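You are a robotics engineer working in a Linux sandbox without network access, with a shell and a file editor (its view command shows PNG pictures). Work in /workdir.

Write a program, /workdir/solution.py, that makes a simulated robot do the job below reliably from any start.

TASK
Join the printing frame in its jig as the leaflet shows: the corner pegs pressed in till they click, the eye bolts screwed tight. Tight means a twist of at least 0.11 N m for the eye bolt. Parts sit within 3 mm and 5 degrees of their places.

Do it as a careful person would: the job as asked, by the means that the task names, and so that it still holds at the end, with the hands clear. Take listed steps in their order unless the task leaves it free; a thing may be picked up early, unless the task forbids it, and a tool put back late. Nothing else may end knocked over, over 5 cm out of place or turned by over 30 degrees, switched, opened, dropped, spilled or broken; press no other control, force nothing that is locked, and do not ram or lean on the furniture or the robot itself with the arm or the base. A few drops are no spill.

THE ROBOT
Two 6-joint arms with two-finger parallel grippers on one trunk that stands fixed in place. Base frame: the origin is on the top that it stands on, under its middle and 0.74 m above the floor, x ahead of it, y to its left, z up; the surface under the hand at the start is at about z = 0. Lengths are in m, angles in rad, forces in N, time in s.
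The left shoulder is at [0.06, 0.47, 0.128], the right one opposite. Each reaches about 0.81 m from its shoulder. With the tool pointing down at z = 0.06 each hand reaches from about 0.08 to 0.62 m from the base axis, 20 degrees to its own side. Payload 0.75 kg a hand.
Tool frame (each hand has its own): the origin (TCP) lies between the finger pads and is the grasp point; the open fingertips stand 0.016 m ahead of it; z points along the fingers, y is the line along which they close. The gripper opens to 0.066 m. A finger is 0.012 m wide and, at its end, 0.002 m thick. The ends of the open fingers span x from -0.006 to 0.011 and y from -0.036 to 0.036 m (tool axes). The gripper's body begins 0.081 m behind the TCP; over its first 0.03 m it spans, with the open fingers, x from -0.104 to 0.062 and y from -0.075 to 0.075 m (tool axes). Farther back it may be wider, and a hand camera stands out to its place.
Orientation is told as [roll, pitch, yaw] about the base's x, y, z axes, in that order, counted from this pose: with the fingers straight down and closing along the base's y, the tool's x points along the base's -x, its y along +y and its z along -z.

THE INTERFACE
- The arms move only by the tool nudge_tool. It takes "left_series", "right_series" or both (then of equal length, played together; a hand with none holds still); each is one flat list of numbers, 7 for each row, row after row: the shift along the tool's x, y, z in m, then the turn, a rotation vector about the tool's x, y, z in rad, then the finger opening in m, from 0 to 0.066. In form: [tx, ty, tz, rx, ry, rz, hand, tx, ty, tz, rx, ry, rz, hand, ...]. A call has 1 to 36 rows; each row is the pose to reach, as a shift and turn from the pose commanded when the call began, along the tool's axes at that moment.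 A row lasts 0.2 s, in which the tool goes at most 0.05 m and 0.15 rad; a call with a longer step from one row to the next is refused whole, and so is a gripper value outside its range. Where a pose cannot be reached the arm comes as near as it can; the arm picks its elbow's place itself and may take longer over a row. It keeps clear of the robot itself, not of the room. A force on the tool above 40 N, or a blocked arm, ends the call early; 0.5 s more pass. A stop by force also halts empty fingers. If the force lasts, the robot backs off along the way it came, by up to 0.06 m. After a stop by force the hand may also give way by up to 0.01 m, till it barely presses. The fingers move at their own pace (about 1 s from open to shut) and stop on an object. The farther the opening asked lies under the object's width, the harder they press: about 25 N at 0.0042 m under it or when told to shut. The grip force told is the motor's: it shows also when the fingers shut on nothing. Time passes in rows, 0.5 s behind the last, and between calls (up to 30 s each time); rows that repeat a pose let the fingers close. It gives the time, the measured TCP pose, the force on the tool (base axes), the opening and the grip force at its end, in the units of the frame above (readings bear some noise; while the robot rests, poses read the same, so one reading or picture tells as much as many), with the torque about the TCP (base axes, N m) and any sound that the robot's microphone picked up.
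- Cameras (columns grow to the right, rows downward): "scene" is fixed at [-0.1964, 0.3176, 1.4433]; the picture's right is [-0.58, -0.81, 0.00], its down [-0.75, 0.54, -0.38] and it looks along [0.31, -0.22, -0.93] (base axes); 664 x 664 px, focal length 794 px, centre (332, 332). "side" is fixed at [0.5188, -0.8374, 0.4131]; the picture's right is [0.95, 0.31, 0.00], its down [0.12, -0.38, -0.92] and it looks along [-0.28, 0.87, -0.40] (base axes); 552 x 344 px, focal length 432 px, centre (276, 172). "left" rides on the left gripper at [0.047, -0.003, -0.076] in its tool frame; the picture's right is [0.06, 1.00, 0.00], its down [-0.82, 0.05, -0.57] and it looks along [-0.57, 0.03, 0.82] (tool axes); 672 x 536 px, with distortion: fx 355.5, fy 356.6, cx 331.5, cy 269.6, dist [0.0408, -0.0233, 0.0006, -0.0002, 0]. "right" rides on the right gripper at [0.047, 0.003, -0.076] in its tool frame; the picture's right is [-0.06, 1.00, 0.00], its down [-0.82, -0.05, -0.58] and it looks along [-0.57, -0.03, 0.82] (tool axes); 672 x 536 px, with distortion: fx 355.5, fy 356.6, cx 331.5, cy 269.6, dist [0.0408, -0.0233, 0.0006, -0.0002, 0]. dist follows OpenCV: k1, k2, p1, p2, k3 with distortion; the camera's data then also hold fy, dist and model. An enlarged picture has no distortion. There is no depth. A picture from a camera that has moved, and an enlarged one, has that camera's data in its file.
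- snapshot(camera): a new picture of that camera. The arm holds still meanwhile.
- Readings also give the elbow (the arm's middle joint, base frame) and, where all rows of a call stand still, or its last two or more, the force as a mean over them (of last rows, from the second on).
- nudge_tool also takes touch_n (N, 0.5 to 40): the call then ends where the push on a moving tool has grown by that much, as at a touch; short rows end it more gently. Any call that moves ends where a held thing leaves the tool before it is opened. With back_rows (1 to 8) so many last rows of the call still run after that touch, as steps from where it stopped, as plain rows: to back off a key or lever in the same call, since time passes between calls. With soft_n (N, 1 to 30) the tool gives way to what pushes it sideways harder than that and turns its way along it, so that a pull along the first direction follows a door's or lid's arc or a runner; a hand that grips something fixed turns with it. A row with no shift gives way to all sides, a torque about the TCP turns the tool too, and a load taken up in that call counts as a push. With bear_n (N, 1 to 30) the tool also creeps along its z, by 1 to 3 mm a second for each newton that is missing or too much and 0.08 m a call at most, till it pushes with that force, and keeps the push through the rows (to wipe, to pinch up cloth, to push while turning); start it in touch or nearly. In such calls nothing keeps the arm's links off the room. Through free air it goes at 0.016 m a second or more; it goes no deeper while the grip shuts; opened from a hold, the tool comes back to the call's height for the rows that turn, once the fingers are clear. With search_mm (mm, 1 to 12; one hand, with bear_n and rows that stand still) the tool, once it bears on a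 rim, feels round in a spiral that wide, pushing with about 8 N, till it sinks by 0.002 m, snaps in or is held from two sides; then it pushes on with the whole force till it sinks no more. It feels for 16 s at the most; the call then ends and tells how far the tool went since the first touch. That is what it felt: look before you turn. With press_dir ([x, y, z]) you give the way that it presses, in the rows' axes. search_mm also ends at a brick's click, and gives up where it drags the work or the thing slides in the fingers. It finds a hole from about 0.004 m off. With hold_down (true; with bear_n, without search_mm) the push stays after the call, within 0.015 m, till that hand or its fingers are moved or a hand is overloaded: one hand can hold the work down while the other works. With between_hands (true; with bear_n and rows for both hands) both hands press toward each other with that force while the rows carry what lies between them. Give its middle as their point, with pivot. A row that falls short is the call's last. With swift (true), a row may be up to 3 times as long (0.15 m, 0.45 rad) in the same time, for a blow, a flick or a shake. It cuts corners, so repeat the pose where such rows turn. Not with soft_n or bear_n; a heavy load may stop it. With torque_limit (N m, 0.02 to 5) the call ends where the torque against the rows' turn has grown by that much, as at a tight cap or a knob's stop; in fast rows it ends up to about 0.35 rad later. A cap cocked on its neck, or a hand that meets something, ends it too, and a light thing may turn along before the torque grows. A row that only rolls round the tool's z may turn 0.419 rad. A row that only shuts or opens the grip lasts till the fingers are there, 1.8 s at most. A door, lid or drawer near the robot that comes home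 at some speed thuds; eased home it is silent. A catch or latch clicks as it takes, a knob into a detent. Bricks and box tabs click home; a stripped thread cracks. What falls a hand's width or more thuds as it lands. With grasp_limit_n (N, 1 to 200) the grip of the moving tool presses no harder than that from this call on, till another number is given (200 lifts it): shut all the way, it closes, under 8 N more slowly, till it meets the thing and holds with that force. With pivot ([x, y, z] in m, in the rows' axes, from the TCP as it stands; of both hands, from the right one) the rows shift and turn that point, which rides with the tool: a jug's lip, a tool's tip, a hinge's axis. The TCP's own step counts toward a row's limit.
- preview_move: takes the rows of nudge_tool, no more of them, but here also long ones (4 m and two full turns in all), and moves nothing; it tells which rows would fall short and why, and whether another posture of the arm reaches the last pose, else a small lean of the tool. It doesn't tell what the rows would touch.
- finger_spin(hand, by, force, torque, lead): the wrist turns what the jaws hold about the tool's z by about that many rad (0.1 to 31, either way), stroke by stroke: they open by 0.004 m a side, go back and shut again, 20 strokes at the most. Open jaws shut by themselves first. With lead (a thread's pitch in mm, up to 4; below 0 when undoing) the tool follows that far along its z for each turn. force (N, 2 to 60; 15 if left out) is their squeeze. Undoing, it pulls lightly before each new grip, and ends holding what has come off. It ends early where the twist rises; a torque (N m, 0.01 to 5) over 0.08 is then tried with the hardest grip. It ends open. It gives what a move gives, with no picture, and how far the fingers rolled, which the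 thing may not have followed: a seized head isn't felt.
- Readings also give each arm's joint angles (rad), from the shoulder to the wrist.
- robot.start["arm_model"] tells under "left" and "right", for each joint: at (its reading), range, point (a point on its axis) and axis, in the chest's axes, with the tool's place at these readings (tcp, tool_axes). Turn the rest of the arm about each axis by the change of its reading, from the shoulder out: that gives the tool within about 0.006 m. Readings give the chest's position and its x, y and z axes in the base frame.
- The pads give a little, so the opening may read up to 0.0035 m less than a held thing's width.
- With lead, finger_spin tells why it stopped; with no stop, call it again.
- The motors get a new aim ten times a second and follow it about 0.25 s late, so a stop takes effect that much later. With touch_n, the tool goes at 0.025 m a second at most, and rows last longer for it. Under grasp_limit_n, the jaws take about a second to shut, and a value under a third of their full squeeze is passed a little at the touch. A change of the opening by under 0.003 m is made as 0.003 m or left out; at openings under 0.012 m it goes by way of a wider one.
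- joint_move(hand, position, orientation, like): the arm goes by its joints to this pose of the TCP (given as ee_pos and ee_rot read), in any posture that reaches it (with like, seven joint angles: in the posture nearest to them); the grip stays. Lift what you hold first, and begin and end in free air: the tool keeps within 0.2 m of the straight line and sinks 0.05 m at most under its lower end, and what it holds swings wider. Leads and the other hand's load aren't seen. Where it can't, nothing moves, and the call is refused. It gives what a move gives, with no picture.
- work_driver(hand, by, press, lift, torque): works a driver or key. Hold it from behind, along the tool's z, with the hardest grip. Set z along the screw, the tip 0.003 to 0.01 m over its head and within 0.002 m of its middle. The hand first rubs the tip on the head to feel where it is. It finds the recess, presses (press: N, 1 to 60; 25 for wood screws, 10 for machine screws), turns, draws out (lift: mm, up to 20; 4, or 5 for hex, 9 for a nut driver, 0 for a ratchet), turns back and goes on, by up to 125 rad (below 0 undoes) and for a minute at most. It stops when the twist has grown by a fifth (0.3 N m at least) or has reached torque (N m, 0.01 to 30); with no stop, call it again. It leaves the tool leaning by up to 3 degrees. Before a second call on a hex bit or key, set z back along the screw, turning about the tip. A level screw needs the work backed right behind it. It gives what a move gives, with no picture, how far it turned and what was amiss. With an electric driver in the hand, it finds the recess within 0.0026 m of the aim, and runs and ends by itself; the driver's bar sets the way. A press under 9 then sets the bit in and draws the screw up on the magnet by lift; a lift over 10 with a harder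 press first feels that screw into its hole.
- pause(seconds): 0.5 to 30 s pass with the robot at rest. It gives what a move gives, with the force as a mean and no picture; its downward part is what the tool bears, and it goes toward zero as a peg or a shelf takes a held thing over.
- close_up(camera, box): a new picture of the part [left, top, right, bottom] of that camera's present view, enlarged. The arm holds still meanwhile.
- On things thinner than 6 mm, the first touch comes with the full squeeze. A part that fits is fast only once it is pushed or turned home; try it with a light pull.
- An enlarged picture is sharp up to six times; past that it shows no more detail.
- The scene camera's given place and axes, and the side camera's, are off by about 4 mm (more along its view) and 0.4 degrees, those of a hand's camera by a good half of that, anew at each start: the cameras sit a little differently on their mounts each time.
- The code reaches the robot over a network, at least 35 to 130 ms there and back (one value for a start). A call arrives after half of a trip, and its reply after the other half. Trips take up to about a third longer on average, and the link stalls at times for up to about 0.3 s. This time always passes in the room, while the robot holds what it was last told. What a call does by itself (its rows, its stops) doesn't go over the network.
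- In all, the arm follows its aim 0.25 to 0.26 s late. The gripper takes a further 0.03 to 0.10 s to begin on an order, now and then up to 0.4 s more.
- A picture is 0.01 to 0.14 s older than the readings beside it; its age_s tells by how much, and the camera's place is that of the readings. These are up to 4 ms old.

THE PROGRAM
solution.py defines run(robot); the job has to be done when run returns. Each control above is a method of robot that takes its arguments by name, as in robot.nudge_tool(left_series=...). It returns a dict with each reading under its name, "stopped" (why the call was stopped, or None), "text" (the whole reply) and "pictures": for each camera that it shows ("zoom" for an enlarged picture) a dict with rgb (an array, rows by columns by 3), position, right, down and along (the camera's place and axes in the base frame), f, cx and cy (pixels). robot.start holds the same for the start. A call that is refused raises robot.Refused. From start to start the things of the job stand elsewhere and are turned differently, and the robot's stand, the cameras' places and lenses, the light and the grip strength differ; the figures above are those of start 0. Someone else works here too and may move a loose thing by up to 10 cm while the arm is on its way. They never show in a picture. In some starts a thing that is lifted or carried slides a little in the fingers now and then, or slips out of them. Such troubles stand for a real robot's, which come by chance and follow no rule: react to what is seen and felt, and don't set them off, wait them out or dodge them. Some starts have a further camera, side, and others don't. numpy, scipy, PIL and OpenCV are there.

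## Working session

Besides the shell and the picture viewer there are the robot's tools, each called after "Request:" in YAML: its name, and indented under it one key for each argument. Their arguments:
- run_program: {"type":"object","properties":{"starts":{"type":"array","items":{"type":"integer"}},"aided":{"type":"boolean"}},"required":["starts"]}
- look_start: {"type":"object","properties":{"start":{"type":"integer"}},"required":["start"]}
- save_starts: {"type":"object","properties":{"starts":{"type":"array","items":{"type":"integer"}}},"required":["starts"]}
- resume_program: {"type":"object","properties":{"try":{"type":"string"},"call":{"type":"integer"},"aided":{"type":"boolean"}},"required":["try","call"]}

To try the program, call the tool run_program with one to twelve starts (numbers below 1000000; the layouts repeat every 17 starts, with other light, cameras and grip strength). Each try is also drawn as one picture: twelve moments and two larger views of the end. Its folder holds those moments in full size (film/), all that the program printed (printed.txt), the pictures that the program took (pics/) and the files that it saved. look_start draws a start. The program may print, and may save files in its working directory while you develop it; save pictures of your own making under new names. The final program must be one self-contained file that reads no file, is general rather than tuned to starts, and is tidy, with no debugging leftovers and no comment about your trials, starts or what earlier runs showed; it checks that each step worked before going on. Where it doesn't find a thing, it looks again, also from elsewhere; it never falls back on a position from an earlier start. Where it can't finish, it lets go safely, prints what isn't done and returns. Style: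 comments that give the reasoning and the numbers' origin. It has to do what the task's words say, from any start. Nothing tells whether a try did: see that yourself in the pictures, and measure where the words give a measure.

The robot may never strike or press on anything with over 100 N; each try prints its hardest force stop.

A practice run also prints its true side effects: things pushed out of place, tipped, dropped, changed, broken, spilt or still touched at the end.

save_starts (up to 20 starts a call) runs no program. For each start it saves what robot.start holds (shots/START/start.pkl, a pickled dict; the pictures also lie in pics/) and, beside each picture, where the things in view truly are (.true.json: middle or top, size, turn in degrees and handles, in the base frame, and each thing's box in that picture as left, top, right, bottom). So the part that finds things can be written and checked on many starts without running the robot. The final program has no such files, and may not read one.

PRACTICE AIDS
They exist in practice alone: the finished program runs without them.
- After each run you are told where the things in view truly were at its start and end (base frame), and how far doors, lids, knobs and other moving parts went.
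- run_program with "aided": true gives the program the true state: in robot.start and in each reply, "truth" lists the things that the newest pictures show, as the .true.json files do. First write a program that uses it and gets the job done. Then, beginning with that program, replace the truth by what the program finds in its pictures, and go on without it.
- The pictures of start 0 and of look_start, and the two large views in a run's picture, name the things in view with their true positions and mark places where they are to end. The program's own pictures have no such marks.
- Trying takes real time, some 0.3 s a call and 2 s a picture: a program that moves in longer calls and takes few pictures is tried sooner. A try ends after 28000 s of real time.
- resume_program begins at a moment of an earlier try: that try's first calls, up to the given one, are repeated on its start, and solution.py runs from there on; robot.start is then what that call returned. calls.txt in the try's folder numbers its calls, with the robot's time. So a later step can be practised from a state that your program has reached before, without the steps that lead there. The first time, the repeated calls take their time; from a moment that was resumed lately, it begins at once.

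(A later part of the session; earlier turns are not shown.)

```bash
cd /workdir/dev; cat parts/d_shapes.py
```

```text
# ---------------------------------------------------------------- shapes, and fitting them
# Each solid gives its distance field and the edges that an eye may see, as rows of
# [point, direction of the edge, direction out of the solid], all in the thing's own axes.

def best_of(fits):
    return max(fits, key=lambda fit: fit[1])


def circle(count):
    angle = (np.arange(count) + 0.5) * 2 * np.pi / count
    return np.stack([np.cos(angle), np.sin(angle), 0 * angle], 1)


def line_edge(a, b, outward, spacing):
    count = max(2, int(norm(np.subtract(b, a)) / spacing))
    points = a + np.outer((np.arange(count) + 0.5) / count, np.subtract(b, a))
    return np.c_[points, np.tile(np.r_[unit(np.subtract(b, a)), outward], (count, 1))]


def box_corners(low, high):
    return np.array([[x, y, z] for x in (low[0], high[0]) for y in (low[1], high[1])
                     for z in (low[2], high[2])], float)


class Block:
    """Only the edges of its top are used: those at its foot drown in contact shadow."""

    def __init__(self, a, b, sides=(X, -X, Y, -Y)):
        self.middle, self.half = np.add(a, b) / 2, np.abs(np.subtract(b, a)) / 2
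        self.corners = box_corners(a, b)
        rows = []
        for side in sides:
            centre, along = self.middle + (side + Z) * self.half, np.cross(Z, side) * self.half
            rows.append(line_edge(centre - along, centre + along, side, 0.004))
        self.rows = np.vstack(rows)

    def distance(self, points):
        d = np.abs(points - self.middle) - self.half
        return norm(np.maximum(d, 0), axis=-1) + np.minimum(d.max(-1), 0)

    def edges(self, eye):
        return self.rows


class Rod:
    """A convex body of revolution about z, given by its profile as (z, radius) pairs."""

    def __init__(self, *profile):
        self.z, self.r = np.array(profile).T
        self.corners = np.vstack([circle(12) * r + Z * z for z, r in profile])
        # The faces from bottom to top: their normals as (outward, upward), and their offsets.
        self.faces = np.vstack([(0, -1), unit(np.c_[np.diff(self.z), -np.diff(self.r)]), (0, 1)])
        self.offsets = (self.faces * np.c_[self.r, self.z][np.r_[0, :len(self.z)]]).sum(1)

    def distance(self, points):
        section = np.stack([np.hypot(points[..., 0], points[..., 1]), points[..., 2]], -1)
        return (section @ self.faces.T - self.offsets).max(-1)

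    def skin(self, spacing):
        return revolved([(self.z[0], 0), *zip(self.z, self.r), (self.z[-1], 0)], spacing)

    def edges(self, eye):
        rows, aside = [], np.hypot(*eye[:2])
        for k, (z, r) in enumerate(zip(self.z, self.r)):
            # A rim is outline where just one of its two faces is turned to the eye.
            n, faces = circle(int(r / 0.00022)), self.faces[k:k + 2]
            facing = np.outer(n @ eye, faces[:, 0]) + eye[2] * faces[:, 1] > self.offsets[k:k + 2]
            n = n[facing[:, 0] != facing[:, 1]]
            rows.append(np.c_[n * r + Z * z, np.cross(Z, n), n * faces[:, 0].sum() + Z * faces[:, 1].sum()])
            grazing = self.offsets[k] - eye[2] * faces[0, 1]
            if k and z - self.z[k - 1] > 0.002 and abs(grazing) < aside * faces[0, 0]:
                for way in (-1, 1):
                    n = turn(Z * (heading(eye) + way * np.arccos(grazing / aside / faces[0, 0])))[:, 0]
                    rows.append(line_edge(n * self.r[k - 1] + Z * self.z[k - 1], n * r + Z * z,
                                          n * faces[0, 0] + Z * faces[0, 1], 0.0013))
        return np.vstack(rows)


class Ring:
    """A torus in the x-z plane."""

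    def __init__(self, height, radius, wire):
        self.middle, self.radius, self.wire = Z * height, radius, wire
        rim = self.middle + circle(12)[:, [0, 2, 1]] * (radius + wire)
        self.corners = np.vstack([rim + Y * wire, rim - Y * wire])

    def distance(self, points):
        p = points - self.middle
        return np.hypot(np.hypot(p[..., 0], p[..., 2]) - self.radius, p[..., 1]) - self.wire

    def skin(self, spacing):
        section = circle(20)[np.r_[:20, 0], 1::-1] * self.wire + (0, self.radius)
        return revolved(section, spacing)[:, [0, 2, 1, 3, 5, 4]] + np.r_[self.middle, 0, 0, 0]

    def edges(self, eye):
        out = circle(36)[:, [0, 2, 1]]
        core, along = self.middle + out * self.radius, np.cross(out, Y)
        n = unit(np.cross(along, eye - core))
        return np.vstack([np.c_[core + way * n * self.wire, along, way * n] for way in (1, -1)])


class Shape:
    """Solids, round holes in their tops as (x, y, z, radius), and whether it is all black."""
    # How far it may have slid along, and turned about, the axes of a hand that holds it.
    GRIPPED = (0.003, 0.0007, 0.003, 0.02, 0.1, 0.02)

    def __init__(self, solids, holes=(), black=False):
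        self.solids, self.black = solids, black
        self.holes = np.array(holes, float).reshape(-1, 4)
        self.corners = np.vstack([solid.corners for solid in solids])
        self.middle = (self.corners.min(0) + self.corners.max(0)) / 2
        self.radius = norm(self.corners - self.middle, axis=1).max()
        spread = np.vstack([self.corners * (share, 1, 1) for share in (1, 0.8, 0.5, 0.2)])
        self.balls = np.c_[spread, np.zeros(len(spread))]  # points all over it, for collisions

    def distance(self, points):
        return np.min([solid.distance(points) for solid in self.solids], 0)

    def edges(self, eye):
        """Visible edges; a last column is 1 where the inner side is known to be the darker."""
        rows = np.vstack([solid.edges(eye) for solid in self.solids])
        rows = np.c_[rows, np.full(len(rows), float(self.black))]
        n = circle(20)
        rows = np.vstack([rows] + [np.c_[hole[:3] + n * hole[3], np.cross(Z, n), n, np.ones(20)]
                                   for hole in self.holes])
        steps = np.r_[0, np.geomspace(0.001, 0.04, 14)]
        if self.black:  # black on black doesn't show either
            steps = np.r_[steps, -steps]
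        sight = rows[:, :3] + steps[:, None, None] * unit(eye - rows[:, :3])
        return rows[self.distance(sight).min(0) > -0.0002]

    def at_rest(self):
        return np.eye(4)

    def likenesses(self, T):
        """Poses that a fit may have mistaken for one another."""
        return [T]

    def fit_held(self, start, views, slack):
        return self.fit(start, views, slack)

    def fit(self, start, views, slack):
        """Its pose near start, a merit (1 leaves no doubt: for wood, 60 % of the edges met), and
        the share of it that is in sight."""
        T, met, sighted = fit_edges(self, start, views, slack)
        return T, met / 0.6, sighted


ROUGH, FINE = 0.001, 0.0005  # pixel sizes for seeking and for fitting small parts


class Cutout(View):
    """The part of a view round a point, resampled to cell metres a pixel.

    Its pattern is what stands out from a median of the given width: that keeps a narrower thing
    but takes away the ground and the straight edges of bigger ones. Its unit is contrast, a
    difference of logarithms, and larger differences count for little more.
    """

    def __init__(self, view, middle, radius, cell, width, contrast):
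        self.cell, zoom, half = cell, view.scale(middle) * cell, int(radius / cell)
        pixels = view.project(middle) + ground_grid((-half, -half), (half, half), 1)[..., :2] * zoom
        self.seen = view.sample(pixels)[1]
        colours = np.mean([view.sample(pixels + 0.4 * zoom * way[:2])[0] for way in circle(4)], 0)
        super().__init__(colours, view.focal / zoom, (view.centre - pixels[0, 0]) / zoom, view.T)
        # Hidden pixels become black and white in turn, which leaves a median alone.
        chequer = np.indices(colours.shape)[:2].sum(0) % 2 * 255
        ground = cv2.medianBlur(np.where(self.seen[..., None], colours, chequer).astype(np.uint8),
                                int(width / cell) | 1)
        r, g, b = np.moveaxis(np.log((colours + 8) / (ground + 8.0)), -1, 0)
        pattern = np.stack([(r + g + b) / 3, 1.5 * (r - g), (r + g) / 2 - b], -1)
        self.pattern = np.tanh(pattern / contrast).astype(np.float32) * self.seen[..., None]


def revolved(profile, spacing):
    """Rows of [point, normal times area] all over a body of revolution about z."""
    rows = []
    for a, b in zip(np.array(profile), np.array(profile)[1:]):
        steps = int(np.ceil(norm(b - a) / spacing))
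        for z, r in a + np.outer(np.arange(steps) + 0.5, b - a) / steps:
            n = circle(int(np.ceil(2 * np.pi * r / spacing)))
            dz, dr = (b - a) / steps * 2 * np.pi * r / len(n)
            rows.append(np.c_[n * r + Z * z, n * dz - Z * dr])
    return np.vstack(rows)


class SmallPart(Shape):
    """A peg or a bolt. It may lie any way, so it is sought by drawing it whole, in a few kinds
    of shading, and comparing their best blend with the picture."""

    def __init__(self, solids, black):
        super().__init__(solids, black=black)
        self.skins = {}
        for cell in (ROUGH, FINE):
            skin = np.vstack([solid.skin(0.8 * cell) for solid in solids])
            self.skins[cell] = skin[self.distance(skin[:, :3]) > -0.0002]

    def lying(self, head, yaw, rise=0.0, roll=0.0):
        """Its pose on its side, with its head toward yaw and raised by rise more than usual."""
        R = turn(Z * yaw) @ turn(-Y * (self.RISE + rise)) @ np.array([Y, Z, X]).T @ turn(Z * roll)
        return pose(R, head) @ shift(-Z * self.HEAD)

    def at_rest(self):
        return self.lying(Z * self.HEAD_HEIGHT, 0)

    def shadings(self, T, cutout, soft):
        """Pictures of it: plain, the shank alone, sky over ground, the ceiling lamp's glint
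        (also moved either way), and the shadow round it."""
        skin, size = self.skins[cutout.cell], len(cutout.seen)
        sight = unit(cutout.eye - carry(T, self.middle))
        skin = skin[skin[:, 3:] @ (sight @ T[:3, :3]) > 0]
        points, area, shank = carry(T, skin[:, :3]), skin[:, 3:] @ T[:3, :3].T, skin[:, 2] < self.SHANK
        u, v = np.clip(cutout.project(points).round(), 0, size - 1).astype(int).T
        at, near = v * size + u, points @ sight
        nearest = np.full(size * size, -np.inf)
        np.maximum.at(nearest, at, near)
        cover = area @ sight / cutout.cell ** 2 * (near > nearest[at] - 0.003)
        normal = unit(area)
        mirrored = 2 * (normal @ sight)[:, None] * normal - sight
        glint = (1 - 0.5 * shank) / (1 + np.exp((0.8 - mirrored[:, 2]) / 0.06))
        kinds = [1, shank, mirrored[:, 2], glint, glint * mirrored[:, 0], glint * mirrored[:, 1]]
        layers = np.stack([np.bincount(at, cover * kind, size * size) for kind in kinds], -1)
        layers = blur(layers.reshape(size, size, -1).astype(np.float32), soft)
        shadow = blur(layers[..., 0], 0.002 / cutout.cell) * (1 - layers[..., 0])
        return np.dstack([layers, shadow])[..., self.SHADINGS]

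    def search(self, view, poses, reach, count):
        """Slide each of the poses across the view by up to reach; gives those that suit it best."""
        cutout = Cutout(view, carry(poses[0], Z * self.HEAD), self.HEAD + 0.004 + reach, ROUGH,
                        *self.BACKDROP)
        n, ranked = int(reach / ROUGH), []
        for T in poses:
            layers = self.shadings(T, cutout, 1)[n:-n, n:-n]
            table = layers.reshape(-1, layers.shape[2])
            whiten = inv(np.linalg.cholesky(table.T @ table + 2 * np.eye(table.shape[1]))).T
            score = sum(cv2.matchTemplate(channel, layer, cv2.TM_CCORR) ** 2
                        for layer in cv2.split(np.ascontiguousarray(layers @ whiten, np.float32))
                        for channel in cv2.split(cutout.pattern))
            _, best, _, at = cv2.minMaxLoc(score)
            ranked.append((best, shift(view.T[:3, :2] @ np.subtract(at, n) * ROUGH) @ T))
        return [T for _, T in sorted(ranked, key=lambda entry: -entry[0])[:count]]

    def find(self, views, head, leaning):
        """Its best pose with its head within a centimetre of that point, and that pose's merit."""
        poses = [self.lying(head, yaw, *lean) for yaw in rad(range(0, 360, 15))
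                 for lean in (self.LEANS if leaning else [(0, 0)])]
        slack = np.array([0.003, 0.003, 0.001, 0.07, 0.07, 0.2]) * (3 if leaning else 1)
        fits = [self.fit(T, views, slack) for view in views for T in self.search(view, poses, 0.01, 3)]
        return best_of(fits)[:2]


class Peg(SmallPart):
    SHANK, HEAD, LENGTH = 0.022, 0.028, 0.034  # from its tip
    ENTRY = 0.015  # it slides 16 mm into its hole, through both bars, before it has to be pressed
    RISE, HEAD_HEIGHT = rad(11), 0.010  # as it lies on its tip and its head's rim
    BACKDROP, SHADINGS = (0.05, (1.0, 0.22, 0.5)), [0, 3]
    LEANS = [(-0.7, 0), (-0.35, 0), (0.4, 0), (-rad(101), 0)]
    # How a hand may take it: its tilts, and (where on the axis, turned by, width, cost). Beside a
    # wall, only the shank or the two ends can be got at.
    TILTS = (0, 0.3, -0.3, 0.55, -0.45, -0.55, -0.65)
    SITES = [(HEAD, 0, 0.018, 0), (0.012, 0, 0.01, 1), (0.017, np.pi / 2, 0.035, 1.5)]

    def __init__(self):
        super().__init__([Rod((0, 0.004), (0.001, 0.0049), (0.024, 0.0049)),
                          Rod((0.022, 0.0089), (0.033, 0.0089), (0.034, 0.008))], black=True)

    def fit(self, start, views, slack):
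        """Black plastic has a crisp outline. A merit of 1 (80 % of it met) leaves no doubt.

        The fit may settle on the shadow's edge instead, so a poor one is begun again near by.
        """
        fits = []
        for step in (np.zeros(3), *circle(6) @ views[0].T[:3, :3].T * 0.0025):
            T, met, sighted = fit_edges(self, start, views, slack, first=step)
            fits.append((T, met / 0.8 * min(1, sighted / 0.5), sighted))
            if fits[-1][1] > 1.1:
                break
        return best_of(fits)


class EyeBolt(SmallPart):
    SHANK, HEAD, LENGTH = 0.0135, 0.0317, 0.046  # from its tip
    ENTRY = 0.008  # its thread takes hold some 7 mm down the insert
    RISE, HEAD_HEIGHT = rad(-10), 0.0066  # as it lies on its collar and its eye
    BACKDROP, SHADINGS = (0.015, 0.3), list(range(7))
    GRIPPED = (0.002, 0.0007, 0.0015, 0.06, 0.1, 0.06)
    LEANS = [(rise, roll) for rise in (-0.7, -0.3, 0.1, 0.5) for roll in (-1, -0.5, 0, 0.5, 1, 1.6)]
    TILTS = (0, 0.3, -0.3, 0.55, -0.55, -0.7, -0.75)
    SITES = [(HEAD, 0, 0.028, 0), (HEAD, 0.6, 0.028, 0.8), (HEAD, -0.6, 0.028, 0.8), (0.006, 0, 0.005, 1)]

    def __init__(self):
        super().__init__([Rod((0, 0.0018), (0.0013, 0.0029), (0.015, 0.0029)),
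                          Rod((self.SHANK, 0.0078), (0.0153, 0.0076), (0.0195, 0.0042)),
                          Ring(self.HEAD, 0.0112, 0.0031)], black=False)

    def likenesses(self, T):
        """The eye is round, so a fit may get it right and yet lay the shank on its shadow."""
        return [T @ pose(turn(Y * angle), Z * self.HEAD) @ shift(-Z * self.HEAD)
                for angle in (0, 0.1, -0.1, 0.2, -0.2, 0.32, -0.32)]

    fit_held = Shape.fit  # between the black fingers it mirrors them, and has an outline

    def fit(self, start, views, slack):
        """Polished steel mirrors the bench, so its outline fades and its glints pose as edges:
        it is fitted by drawing, too. A merit of 1 (half the pattern explained) leaves no doubt."""
        if start[2, 2] > 0.9:
            return super().fit(start, views, slack)
        basis = np.diag(slack) if np.ndim(slack) == 1 else np.asarray(slack)
        centred, back = start @ shift(self.middle), shift(-self.middle)
        cutouts = [Cutout(view, centred[:3, 3], 0.03, FINE, *self.BACKDROP) for view in views]
        x = np.zeros(basis.shape[1])
        probes = np.diag(0.0004 / norm(basis.T * (1, 1, 1, 0.015, 0.015, 0.015), axis=1))
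        for soft in (3, 3, 2, 2, 1.5, 1.2):
            information, pull, left, total = np.eye(len(x)), -x, 1e-9, 1e-9
            for cutout in cutouts:
                drawn = [self.shadings(nudged(centred, basis @ (x + step)) @ back, cutout, soft)
                         for step in (0 * x, *probes, *-probes)]
                near = grow(drawn[0][..., 0] > 0.2, 6) & cutout.seen
                layers, pattern = drawn[0][near], blur(cutout.pattern, soft - 0.5)[near]
                solve = np.linalg.solve(layers.T @ layers + 2 * np.eye(layers.shape[1]), layers.T)
                blend = solve @ pattern
                miss = pattern - layers @ blend
                J = np.stack([(a[near] - b[near]) @ blend / (2 * size) for a, b, size
                              in zip(drawn[1:], drawn[1 + len(x):], probes.diagonal())])
                J = (J - 0.7 * layers @ (solve @ J)).reshape(len(x), -1)
                # The pattern is good to 0.2, and some 25 neighbouring pixels share their errors.
                w = 1 / (1 + (miss.ravel() / 0.3) ** 2) / (25 * 0.2 ** 2)
                information, pull = information + J * w @ J.T, pull + J * w @ miss.ravel()
                left, total = left + (miss ** 2 + 0.005).sum(), total + (pattern ** 2 + 0.005).sum()
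            x += np.linalg.solve(information, pull)
        T = nudged(centred, basis @ x) @ back
        sighted = max(view.look_at(carry(T, self.skins[ROUGH][None, :, :3]))[1].mean() for view in views)
        return T, (1 - left / total) / 0.5 * min(1, sighted / 0.75) ** 2, sighted


def edge_field(rgb, hidden):
    """Edge directions as complex numbers of the doubled angle, faint and strong ones alike."""
    logs = np.log(blur(rgb.astype(np.float32), 0.9) + 15)
    slope = cv2.Sobel(logs, -1, 1, 0) + 1j * cv2.Sobel(logs, -1, 0, 1)
    field = (slope ** 2).sum(-1) * ~grow(hidden, 2)
    return field / (np.abs(field) + 0.15)


def seek_edges(view, points, along, outward, polar, reach):
    """Look for the best colour step across each edge, up to reach pixels to either side.

    Gives the pixel found, the edge's normal in the picture, the step's strength (0 where
    there is none) and whether the edge is in sight at all.
    """
    pixels = view.project(points)
    normal = unit(view.project(points + along * 1e-4) - pixels)[:, ::-1] * (1, -1)
    facing = ((view.project(points + outward * 1e-4) - pixels) * normal).sum(1)
    normal *= np.where(facing < 0, -1, 1)[:, None]
    offsets = np.arange(-np.ceil(reach) - 2, np.ceil(reach) + 2.1, 0.5)
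    across = pixels[:, None] + offsets[:, None] * normal[:, None]
    colours, seen = view.sample(across)
    for way in (-1.2, 1.2):  # three scan lines side by side tame the sensor's grain
        colours += view.sample(across + way * (normal[:, ::-1] * (1, -1))[:, None])[0]
    slope = ndimage.gaussian_filter1d(np.log(colours + 60), 1.6, axis=1, order=1)
    strength = np.where(polar[:, None] > 0, slope.sum(-1) / np.sqrt(3), norm(slope, axis=-1))
    peak = (strength >= np.roll(strength, 1, 1)) & (strength > np.roll(strength, -1, 1))
    peak &= ndimage.minimum_filter1d(seen, 7, axis=1) & (np.abs(offsets) <= reach)
    merit = np.where(peak, strength, 0)
    k = np.clip((np.minimum(merit, 0.2) * np.exp(-(offsets / reach) ** 2)).argmax(1), 1,
                len(offsets) - 2)
    i = np.arange(len(k))
    a, b, c = strength[i, k - 1], strength[i, k], strength[i, k + 1]
    offset = offsets[k] + 0.25 * np.clip((c - a) / np.maximum(2 * b - a - c, 1e-6), -1, 1)
    middle = len(offsets) // 2
    return pixels + offset[:, None] * normal, normal, merit[i, k], seen[:, middle - 3:middle + 4].all(1)


def fit_edges(shape, start, views, slack, reaches=(0.003, 0.002, 0.0012, 0.0008, 0.0008), first=(0, 0, 0)):
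    """Pull a shape's edges onto the pictures' edges, looking less far (reaches, m) each round.

    slack is how far the pose may be from start (one sigma): a 6 x n matrix whose columns are
    steps of the shape's middle as for nudged(), or just its diagonal. Gives the pose, the share
    of the edges in sight that were met, and the share that is in sight in the best view.
    """
    basis = np.diag(slack) if np.ndim(slack) == 1 else np.asarray(slack)
    centred, back = start @ shift(shape.middle), shift(-shape.middle)
    x = np.linalg.solve(basis[:3].T @ basis[:3] + 1e-6 * np.eye(basis.shape[1]), basis[:3].T @ first)
    for reach in reaches:
        T = nudged(centred, basis @ x) @ back
        middle, rows, sighted, share = carry(T, shape.middle), [], 0, 0
        for view in views:
            edges = shape.edges(carry(inv(T), view.eye))
            points, scale = carry(T, edges[:, :3]), view.scale(middle)
            found, normal, strength, seen = seek_edges(
                view, points, edges[:, 3:6] @ T[:3, :3].T, edges[:, 6:9] @ T[:3, :3].T,
                edges[:, 9], max(reach * scale, 2.0))
            pixels = view.project(points)
            pull = np.stack([((view.project(points + 1e-5 * axis) - pixels) * normal).sum(1)
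                             for axis in np.eye(3)], 1) / 1e-5
            miss = ((found - pixels) * normal).sum(1)
            # An edge is good to half a pixel, and the model to a quarter of a millimetre.
            noise = np.hypot(0.5, 0.00025 * scale)
            block = np.c_[np.c_[pull, np.cross(points - middle, pull)] @ basis, miss] / noise
            weight = np.clip((strength - 0.008) / 0.02, 0, 1) * seen
            rows.append(np.c_[block, weight])
            sighted, share = sighted + seen.sum(), max(share, seen.mean())
        rows = np.vstack(rows)
        J, miss, weight = rows[:, :-2], rows[:, -2], rows[:, -1]
        step = np.zeros_like(x)
        for width in (max(1.5, reach / 0.0005), max(1.5, reach / 0.001), max(1.2, reach / 0.0015)):
            # Neighbouring edge points share their errors, so four count as one.
            w = 0.25 * weight / (1 + ((miss - J @ step) / width) ** 2) ** 2
            step = np.linalg.solve(J.T @ (J * w[:, None]) + np.eye(len(x)), J.T @ (w * miss) - x)
        x += step
    met = (weight * (np.abs(miss - J @ step) < 1.5)).sum()
    return nudged(centred, basis @ x) @ back, met / max(sighted, 1), share


# The parts, measured in enlarged pictures. Bars, holders and the jig have their origin under
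# their middle and their length along x; pegs and bolts have it at their tip and z to their head.
BOARD, STOP, BAR, LAP, WIDTH = 0.012, 0.028, 0.024, 0.012, 0.030
HOLE = 0.0055


def long_bar(inserts):
    ends = [Block((way * 0.09, -0.015, 0), (way * 0.12, 0.015, LAP), (way * X, Y, -Y))
            for way in (1, -1)]
    return Shape([Block((-0.09, -0.015, 0), (0.09, 0.015, BAR))] + ends,
                 [(x, 0, LAP, HOLE) for x in (0.105, -0.105)]
                 + [(x, 0, BAR, 0.0035) for x in inserts])


def jig_shape():
    solids = [Block((-0.145, -0.115, 0), (0.145, 0.115, BOARD))]
    for corner in box_corners((-1, -1, 1), (1, 1, 1))[::2]:
        x, y = corner[0] * X, corner[1] * Y
        solids += [Block(corner * (0.121, 0.045, BOARD), corner * (0.133, 0.103, STOP), (x, y, -y)),
                   Block(corner * (0.075, 0.091, BOARD), corner * (0.121, 0.103, STOP), (-x, y))]
    return Shape(solids)


SHAPES = {
    "pale bar": long_bar(()),
    "dark bar": long_bar((0.05, -0.05)),
    "short bar": Shape([Block((-0.09, -0.015, LAP), (0.09, 0.015, BAR)),
                        Block((-0.06, -0.015, 0), (0.06, 0.015, BAR), (Y,))],
                       [(x, 0, BAR, HOLE) for x in (0.075, -0.075)]),
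    "peg holder": Shape([Block((-0.1, -0.02, 0), (0.1, 0.02, 0.03))],
                        [(x, 0, 0.03, 0.0058) for x in (0.075, -0.075, 0.025, -0.025)]),
    "bolt holder": Shape([Block((-0.06, -0.02, 0), (0.06, 0.02, 0.024))],
                         [(x, 0, 0.024, 0.0038) for x in (0.0325, -0.0325)]),
    "peg": Peg(),
    "bolt": EyeBolt(),
    "jig": jig_shape(),
    # Obstacles, drawn generously. The leaflet's y runs up its face; the mast leans back.
    "leaflet": Shape([Block((-0.225, 0, -0.012), (0.225, 0.345, 0.006))]),
    "mast": Shape([Rod((0, 0.065), (0.1, 0.065), (0.6, 0.05))]),
    "stand": Shape([Rod((0, 0.12), (0.02, 0.12)), Rod((0, 0.085), (0.16, 0.085))]),
    "clutter": Shape([Rod((0, 0.075), (0.1, 0.075))]),
}
```

```bash
cd /workdir/dev; cat parts/e_find.py parts/f_locate.py parts/g_room.py
```

```text
# ---------------------------------------------------------------- finding things in a plan view

LEVEL = np.array([0.003, 0.003, 1e-5, 1e-5, 1e-5, 0.03])  # slack of a thing that lies flat
SMALL = ("peg", "bolt")
STOCK = {"peg holder": 1, "dark bar": 1, "pale bar": 1, "short bar": 2, "bolt holder": 1,
         "peg": 4, "bolt": 2}


class Thing:
    def __init__(self, kind, T, merit=1.0):
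        self.kind, self.T, self.shape = kind, T, SHAPES[kind]
        self.merit = merit  # how well its shape suited the pictures
        self.views = []  # pictures of it since it last moved
        self.mounted = False  # whether it is in its place in the frame

    @property
    def middle(self):
        return carry(self.T, self.shape.middle)

    @property
    def slack(self):
        return LEVEL + (self.kind in SMALL) * np.array([0, 0, 0.001, 0.07, 0.07, 0.1])

    def distance(self, points):
        return self.shape.distance(carry(inv(self.T), points))

    def overlaps(self, other):
        return other.distance(carry(self.T, self.shape.corners)).min() < -0.005

    def bodies(self):
        return [carry(self.T, solid.corners) for solid in self.shape.solids]


class Tones:
    """A plan view's pixels sorted by colour against the green bench, which takes out the cast.

    In natural logarithms, wood is 0.5 to 0.8 warmer (red over blue) and 0.3 to 0.55 redder (red
    over green) than the bench; grey things are 0.1 to 0.2 redder; shadows keep the bench's hue.
    """

    def __init__(self, plan):
        self.plan, self.cell = plan, plan.eye[2] / plan.focal
        seen = plan.hidden == 0
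        r, g, b = np.moveaxis(np.log(blur(plan.rgb.astype(np.float32), 1.2) + 6), -1, 0)
        light, red, warm = (r + g + b) / 3, r - g, r - b
        sparse = [a[::5, ::5][seen[::5, ::5]] for a in (light, red, warm)]
        bench = sparse[1] < np.percentile(sparse[1], 8) + 0.12
        self.light, self.red, self.warm = (a - np.median(s[bench])
                                           for a, s in zip((light, red, warm), sparse))
        self.wood = seen & (self.warm > 0.33) & (self.red > 0.17)
        self.white = seen & (self.light > 0.1) & (self.red > 0.1) & (self.warm < 0.33)

    def pixels(self, length):
        return max(1, int(round(length / self.cell)))

    def blobs(self, mask, least, most):
        """Middles and masks' labels of the blobs whose area (m^2) is in that range."""
        _, labels, stats, middles = cv2.connectedComponentsWithStats(mask.astype(np.uint8))
        area = stats[:, cv2.CC_STAT_AREA] * self.cell ** 2
        keep = [i for i in np.argsort(-area) if i and least < area[i] < most]
        return middles[keep], keep, labels

    def rings(self, field, inner, outer, order):
        """How well a field of directions (times order) points outward in a ring round each pixel."""
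        n = self.pixels(outer) + 1
        spot = ground_grid((-n, -n), (n + 1, n + 1), 1) @ (1, 1j, 0) * self.cell
        band = (abs(spot) > inner) & (abs(spot) < outer)
        ring = band * np.exp(1j * order * np.angle(spot)) / band.sum()
        return sum(cv2.filter2D(part(field), -1, part(ring)) for part in (np.real, np.imag))

    def peaks(self, score, least, apart):
        highest = cv2.dilate(score, np.ones((self.pixels(apart),) * 2, np.uint8))
        rows, columns = np.nonzero((score > least) & (score >= highest))
        return np.c_[columns, rows][np.argsort(-score[rows, columns])]


def find_jig(tones):
    """Match a stencil of the board, with its green stops and a bare rim, to the wood."""
    cell, plan, shape = 0.003, tones.plan, SHAPES["jig"]
    grid = ground_grid((-0.05, -0.6), (0.75, 0.6), cell, BOARD)
    wood = cv2.remap(tones.wood.astype(np.float32), plan.project(grid).astype(np.float32), None, 1)
    spots = ground_grid((-0.2, -0.2), (0.2, 0.2), cell, BOARD)
    best = (0, None)
    for yaw in rad(np.arange(-180, 0, 3)):  # this half turn keeps the jig's y away from the robot
        local = spots @ turn(Z * yaw)
        board = shape.solids[0].distance(local - 0.001 * Z)
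        stencil = (board < 0) - 2.0 * ((board > 0) & (board < 0.009))
        stencil[shape.distance(local + 0.008 * Z) < 0] = -2
        score = cv2.matchTemplate(wood, stencil.astype(np.float32), cv2.TM_CCORR)
        _, value, _, (u, v) = cv2.minMaxLoc(score / (stencil > 0).sum())
        if value > best[0]:
            best = (value, flat(*(grid[v, u] - spots[0, 0]), yaw))
    if best[0] > 0.5:
        T, met, _ = fit_edges(shape, best[1], [plan], LEVEL * 2, (0.006, 0.004, 0.002, 0.0012, 0.001))
        if met > 0.35:
            return Thing("jig", T)


def find_leaflet(tones):
    """The big white card, by its lower edge, which stands on the bench. It slopes at 54 degrees."""
    _, keep, labels = tones.blobs(grow(tones.white, tones.pixels(0.003)), 0.02, 0.4)
    for label in keep:
        hull = cv2.convexHull(cv2.findNonZero((labels == label).astype(np.uint8)))
        corners = tones.plan.on_plane(cv2.approxPolyDP(hull, tones.pixels(0.008), True)[:, 0], 0)
        sides = [(a, b) for a, b in zip(corners, np.roll(corners, 1, 0))
                 if 0.2 < norm(a - b) < 0.5 and abs(unit(a - b)[1]) > 0.9]
        if sides and corners[:, 0].min() > 0.3:  # the pale floor lies nearer than that
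            a, b = sorted(min(sides, key=lambda side: side[0][0] + side[1][0]), key=lambda p: p[1])
            return Thing("leaflet", flat(*(a + b) / 2, heading(a - b)) @ pose(turn(X * rad(54))))


def find_holes(tones):
    """Pixels where the picture gets lighter outward all round a hole's rim, with wood beyond."""
    slope = cv2.Sobel(tones.light, -1, 1, 0) + 1j * cv2.Sobel(tones.light, -1, 0, 1)
    score = tones.rings(slope / (np.abs(slope) + 0.3), 0.003, 0.006, 1)
    score *= tones.rings(tones.wood.astype(np.complex64), 0.008, 0.011, 0) > 0.6
    return tones.peaks(score, 0.3, 0.016)


def find_wood(tones, floor, kinds):
    """Bars and holders: two holes at the right distance suggest one, its edges must confirm it."""
    plan, holes, found = tones.plan, find_holes(tones), []
    for kind in kinds:
        shape = SHAPES[kind]
        half, height = shape.holes[0, [0, 2]]
        top = np.outer(np.linspace(-0.8, 0.8, 30), X * half) + Z * shape.corners[:, 2].max()
        top = np.vstack([top + 0.01 * Y, top - 0.01 * Y])
        for pair in ((a, b) for i, a in enumerate(holes) for b in holes[:i]):
            a, b = plan.on_plane(pair, height)
            z = floor((a + b) / 2)
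            a, b = plan.on_plane(pair, height + z)
            if abs(norm(a - b) - 2 * half) > 0.005:
                continue
            T = flat(*((a + b) / 2)[:2], z, heading(a - b))
            at = plan.project(carry(T, top)).T[::-1]
            if (ndimage.map_coordinates(tones.wood, at, order=0).mean() < 0.85
                    or any(t.distance(carry(T, top)).min() < 0.002 for t in found)):
                continue
            # The further holes tell the dark bar from the pale one, the holder from a short bar.
            inside, beside = (ndimage.map_coordinates(
                tones.light, plan.project(carry(T, shape.holes[:, :3] + step)).T[::-1], order=0)
                for step in (0, 0.01 * X))
            if (beside - inside)[2:].min(initial=1) < 0.25:
                continue
            T, met, _ = fit_edges(shape, T, [plan], LEVEL)
            if met > 0.63:
                found.append(Thing(kind, T, met / 0.6))
    return found


def small_spots(tones):
    """Pixels where a bolt may be (a ring of edges: its eye), and where a peg or a bolt on edge
    may be (a dark spot that is greyer than its ground), the likeliest first."""
    plan, seen = tones.plan, tones.plan.hidden == 0
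    eyes = tones.rings(edge_field(plan.rgb, plan.hidden), 0.0075, 0.015, 2)
    chequer = np.indices(seen.shape).sum(0) % 2 * 255
    light = np.clip(128 + 60 * tones.light, 0, 255)
    ground = cv2.medianBlur(np.where(seen, light, chequer).astype(np.uint8), tones.pixels(0.05) | 1)
    odd = np.minimum(np.abs(light - ground) / 60, 0.7) * (tones.red > 0.03) * (tones.warm < 0.3) * seen
    return tones.peaks(eyes, 0.2, 0.03), tones.peaks(blur(odd, tones.pixels(0.006)), 0.08, 0.03)


def find_small(tones, floor, wanted, others):
    """Pegs and bolts on their sides; wanted tells how many of each. Doubtful ones come, too."""
    plan, found = tones.plan, []
    eyes, spots = small_spots(tones)
    for kind, pixels, leaning in (("bolt", eyes, False), ("peg", spots, False), ("bolt", spots, False),
                                  ("peg", spots, True), ("bolt", [*eyes[:2], *spots], True)):
        shape = SHAPES[kind]
        for pixel in pixels[:12]:
            sure = [t for t in found if t.merit > 1]
            head = plan.on_plane(pixel, floor(plan.on_plane(pixel, 0.014)) + shape.HEAD_HEIGHT)
            if (sum(t.kind == kind for t in sure) < wanted[kind]
                    and all(t.distance(head) > 0.01 for t in sure)):
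                thing = Thing(kind, *shape.find([plan], head, leaning))
                if not any(thing.overlaps(other) for other in others):
                    found.append(thing)
    things = []
    for thing in sorted(found, key=lambda t: -t.merit):
        if thing.merit > 0.6 and all(norm(thing.middle - t.middle) > 0.018 for t in things):
            things.append(thing)
    return things


# ---------------------------------------------------------------- where a hand really is
# From here on a hand's pose has its origin midway between the fingers' ends, and the room's
# frame is that of the plan view, which lies a centimetre or so off the robot's own.

TIP = shift((0.0025, 0, 0.0167))  # the fingers' ends in the tool frame, from their outline
OFF_AXIS = shift(X * TIP[0, 3])  # from the wrist's roll axis to the middle of the fingers' ends


class Fingers:
    """The two wedge-shaped fingers, as measured from their outline at several openings."""
    middle = np.array([0.0445, 0, -0.0927])  # fits turn about the camera's seat

    def __init__(self, opening):
        self.sides = [(way, Y * way * (opening / 2 - 0.0002)) for way in (1, -1)]

    def edges(self, eye):
        lines = np.array([[(3.5, 0, 0), (-3.5, 0, 0), Z],
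                          [(-7.5, 0.7, -7), (-19.3, 4, -39.7), -X],
                          [(6.5, 5.3, -7.8), (13.8, 21.5, -44.3), Y + Z]]) / 1000
        rows = np.vstack([line_edge(a + side, b + side, unit(outward), norm(a - b) / 16)
                          for way, side in self.sides for a, b, outward in lines * (1, way, 1)])
        return np.c_[rows, np.ones(len(rows))]

    def bodies(self):
        corners = np.array([(5, 0, 0), (-5, 0, 0), (5, 2, 0), (-36, 8.5, -86), (21, 4.5, -45),
                            (16, 27, -55), (24, 40, -75), (0, 40, -90)]) / 1000
        return [corners * (1, way, 1) + side for way, side in self.sides]


class Ground:
    """The bench and the jig's board as the scene camera saw them: a map to find a camera by."""

    def __init__(self, plan, jig):
        self.plan, self.jig = plan, jig

    def board_distance(self, points):
        local = carry(inv(self.jig.T), points)[..., :2]
        return (np.abs(local) - self.jig.shape.solids[0].half[:2]).max(-1)

    def height(self, points):
        return BOARD * (self.board_distance(points) < 0)

    def matches(self, view, cell, reach):
        """Rows of [a point of the ground, its pixel in the view, a 2 x 2 weight]."""
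        height = view.eye[2]
        middle, half = (view.eye + view.T[:3, 2] * height)[:2], 0.08 + height
        grid = ground_grid(middle - half, middle + half, cell)
        outside = self.board_distance(grid)
        grid[outside < 0, 2] = BOARD
        usable = (np.abs(outside - 0.006) > 0.008) & (norm(grid - view.eye, axis=-1) < 4 * height)
        patterns = []
        for source in (self.plan, view):
            colours, seen = source.softened(0.4 * cell * source.focal / source.eye[2]).look_at(grid)
            patterns.append(colours)
            usable &= seen
        rows = []
        for i, j, offset, weight in match_patches(*(grain(p, usable) for p in patterns), usable, reach):
            seen_at = grid[i, j] + np.r_[offset * cell, 0]
            rows.append(np.r_[grid[i, j], view.project(seen_at), weight.ravel() / cell])
        return np.reshape(rows, (-1, 9))

    def locate(self, view, slack):
        """Correct view.T, which may be off by slack (m at the ground). Gives the pose's
        information matrix, or None if too little of the ground was recognised."""
        start, fine = view.T, max(0.0007, view.eye[2] / 230)
        prior = np.r_[[slack] * 3, [slack / 0.2] * 3]
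        passes = [(0.0016, int(slack / 0.0016) + 2)] * int(slack > 0.006) + [(fine, 8), (fine, 3)]
        for cell, reach in passes:
            rows = self.matches(view, cell, reach)
            if len(rows) < 10:
                break
            points, weight = rows[:, :3], rows[:, 5:].reshape(-1, 2, 2) / 0.12
            for width in np.geomspace(3 * reach, 1.5, 9):
                seen = view.on_plane(rows[:, 3:5], points[:, 2:])
                ray = seen - view.eye
                slide = np.eye(3)[:2] - ray[:, :2, None] / ray[:, 2:, None] * Z
                J = weight @ np.concatenate([slide, np.cross(ray[:, None], slide)], 2)
                miss = (weight @ (points - seen)[:, :2, None])[..., 0]
                w = 0.25 / (1 + (miss ** 2).sum(1) / width ** 2) ** 2  # patches overlap fourfold
                information = np.einsum("n,nki,nkj", w, J, J)
                pull = np.einsum("n,nki,nk", w, J, miss) + gap(view.T, start) / prior ** 2
                view.T = nudged(view.T, np.linalg.solve(information + np.diag(prior ** -2), pull))
            if (norm(miss, axis=1) < 2.5).sum() < 8:
                break
        else:
            return information
        view.T = start


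# ---------------------------------------------------------------- what is known of the room

class Setback(Exception):
    """A step didn't work; it may be tried again."""


class Room:
    def __init__(self, shoulders):
        self.jig = self.ground = None
        self.things = []
        self.fixed = [Thing("mast", pose(turn(-Y * rad(14))))]
        self.fixed += [Thing("stand", shift(shoulder * (1, 1, 0))) for shoulder in shoulders]
        self.low, self.high = np.full(2, -np.inf), np.full(2, np.inf)

    def of_kind(self, *kinds):
        return [thing for thing in self.things if thing.kind in kinds]

    def lacking(self):
        return {kind: count - len(self.of_kind(kind)) for kind, count in STOCK.items()}

    def bodies(self, above=0.0, things=None):
        """Convex parts of everything, or of these things, as far as they rise above that height.
        The jig's board counts as ground."""
        bodies = [body for t in ([self.jig] + self.fixed + self.things if things is None else things)
                  for body in t.bodies()[t is self.jig:]]
        return [np.maximum(body, (-9, -9, above)) for body in bodies if body[:, 2].max() > above]

    def sight(self, view, thing):
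        """The view with what may stand in front of the thing blanked out."""
        points = carry(thing.T, thing.shape.balls[::3, :3])
        steps = np.geomspace(0.004, norm(view.eye - thing.middle), 30)[:, None]
        rays = points + steps[..., None] * unit(view.eye - points)
        others = [t for t in [self.jig] + self.fixed + self.things
                  if t is not thing and (t.distance(rays) < 0.004 + 0.1 * steps).any()]
        return view.without(self.bodies(thing.middle[2] + 0.002, others), 1)

    def chart(self, plan):
        """Learn the fixed things from a plan of the whole bench."""
        tones = Tones(plan)
        self.jig, leaflet = find_jig(tones), find_leaflet(tones)
        if self.jig is None or leaflet is None:
            raise Setback("the jig or the leaflet isn't to be seen")
        # The camera's told height may be 1 % off; the jig's size shows by how much. Its eased
        # edges make it look 2 mm farther away than it is.
        depth = np.r_[unit(plan.eye - self.jig.middle) * 0.03, 0, 0, 0]
        T = self.jig.shape.fit(self.jig.T, [plan], np.c_[np.diag(LEVEL), depth])[0]
        plan.T = shift(-Z * (T[2, 3] + 0.002)) @ plan.T
        self.jig.T = self.jig.shape.fit(shift(-Z * T[2, 3]) @ T, [plan], LEVEL)[0]
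        self.fixed.append(leaflet)
        self.ground = Ground(plan, self.jig)

    def finish_chart(self, doubtful):
        """Whatever else is big and not green is clutter, such as the ink tub."""
        plan = self.ground.plan.without(self.bodies() + [b for t in doubtful for b in t.bodies()], 4)
        self.ground.plan, tones = plan, Tones(plan.without(self.jig.bodies(), 8))
        # The walls aren't mapped, so the arms stay over the ground that the job's things cover.
        corners = np.vstack([b for t in self.things + doubtful for b in t.bodies()])[:, :2]
        fixed = np.vstack(self.bodies())[:, :2]
        self.low = np.minimum(corners.min(0) - 0.12, fixed.min(0))
        self.high = np.maximum(corners.max(0) + (0.03, 0.12), fixed.max(0) - 0.01)
        for pixel in tones.blobs(shrink(tones.wood | tones.white, tones.pixels(0.01)), 0.001, 0.03)[0]:
            spot = plan.on_plane(pixel, 0.07) * (1, 1, 0)
            if spot[0] > 0.1:
                self.fixed.append(Thing("clutter", shift(spot)))

    def spot(self, plan):
        """Look in a plan for the things that are lacking. Gives doubtful finds, best first."""
        plan = plan.without(self.bodies(), 1)
        tones, lacking = Tones(plan), self.lacking()
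        wood = find_wood(tones, self.ground.height, [k for k in STOCK if lacking[k] and k not in SMALL])
        self.adopt(wood)
        plan.hide(self.bodies(0.01), 1)
        small = find_small(tones, self.ground.height, lacking, self.things + [self.jig])
        self.adopt([thing for thing in small if thing.merit > 1])
        for thing in wood + small:
            thing.views = [plan]
        return [thing for thing in small if thing not in self.things]

    def adopt(self, things):
        for thing in sorted(things, key=lambda t: -t.merit):
            if self.lacking()[thing.kind]:
                self.things.append(thing)

    def clearance(self, balls, but=(), floor=0.0):
        """The least gap between balls (rows of x, y, z, radius) and anything in the room."""
        points, radii = balls[:, :3], balls[:, 3]
        gaps = [points[:, 2] - floor, (self.high - points[:, :2]).min(1) + 0.02,
                (points[:, :2] - self.low).min(1) + 0.02]
        least = min((g - radii).min() for g in gaps)
        for thing in self.fixed + self.things + [self.jig]:
            near = norm(points - thing.middle, axis=1) - radii < thing.shape.radius + least
            if near.any() and thing not in but:
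                least = min(least, (thing.distance(points[near]) - radii[near]).min())
        return least
```

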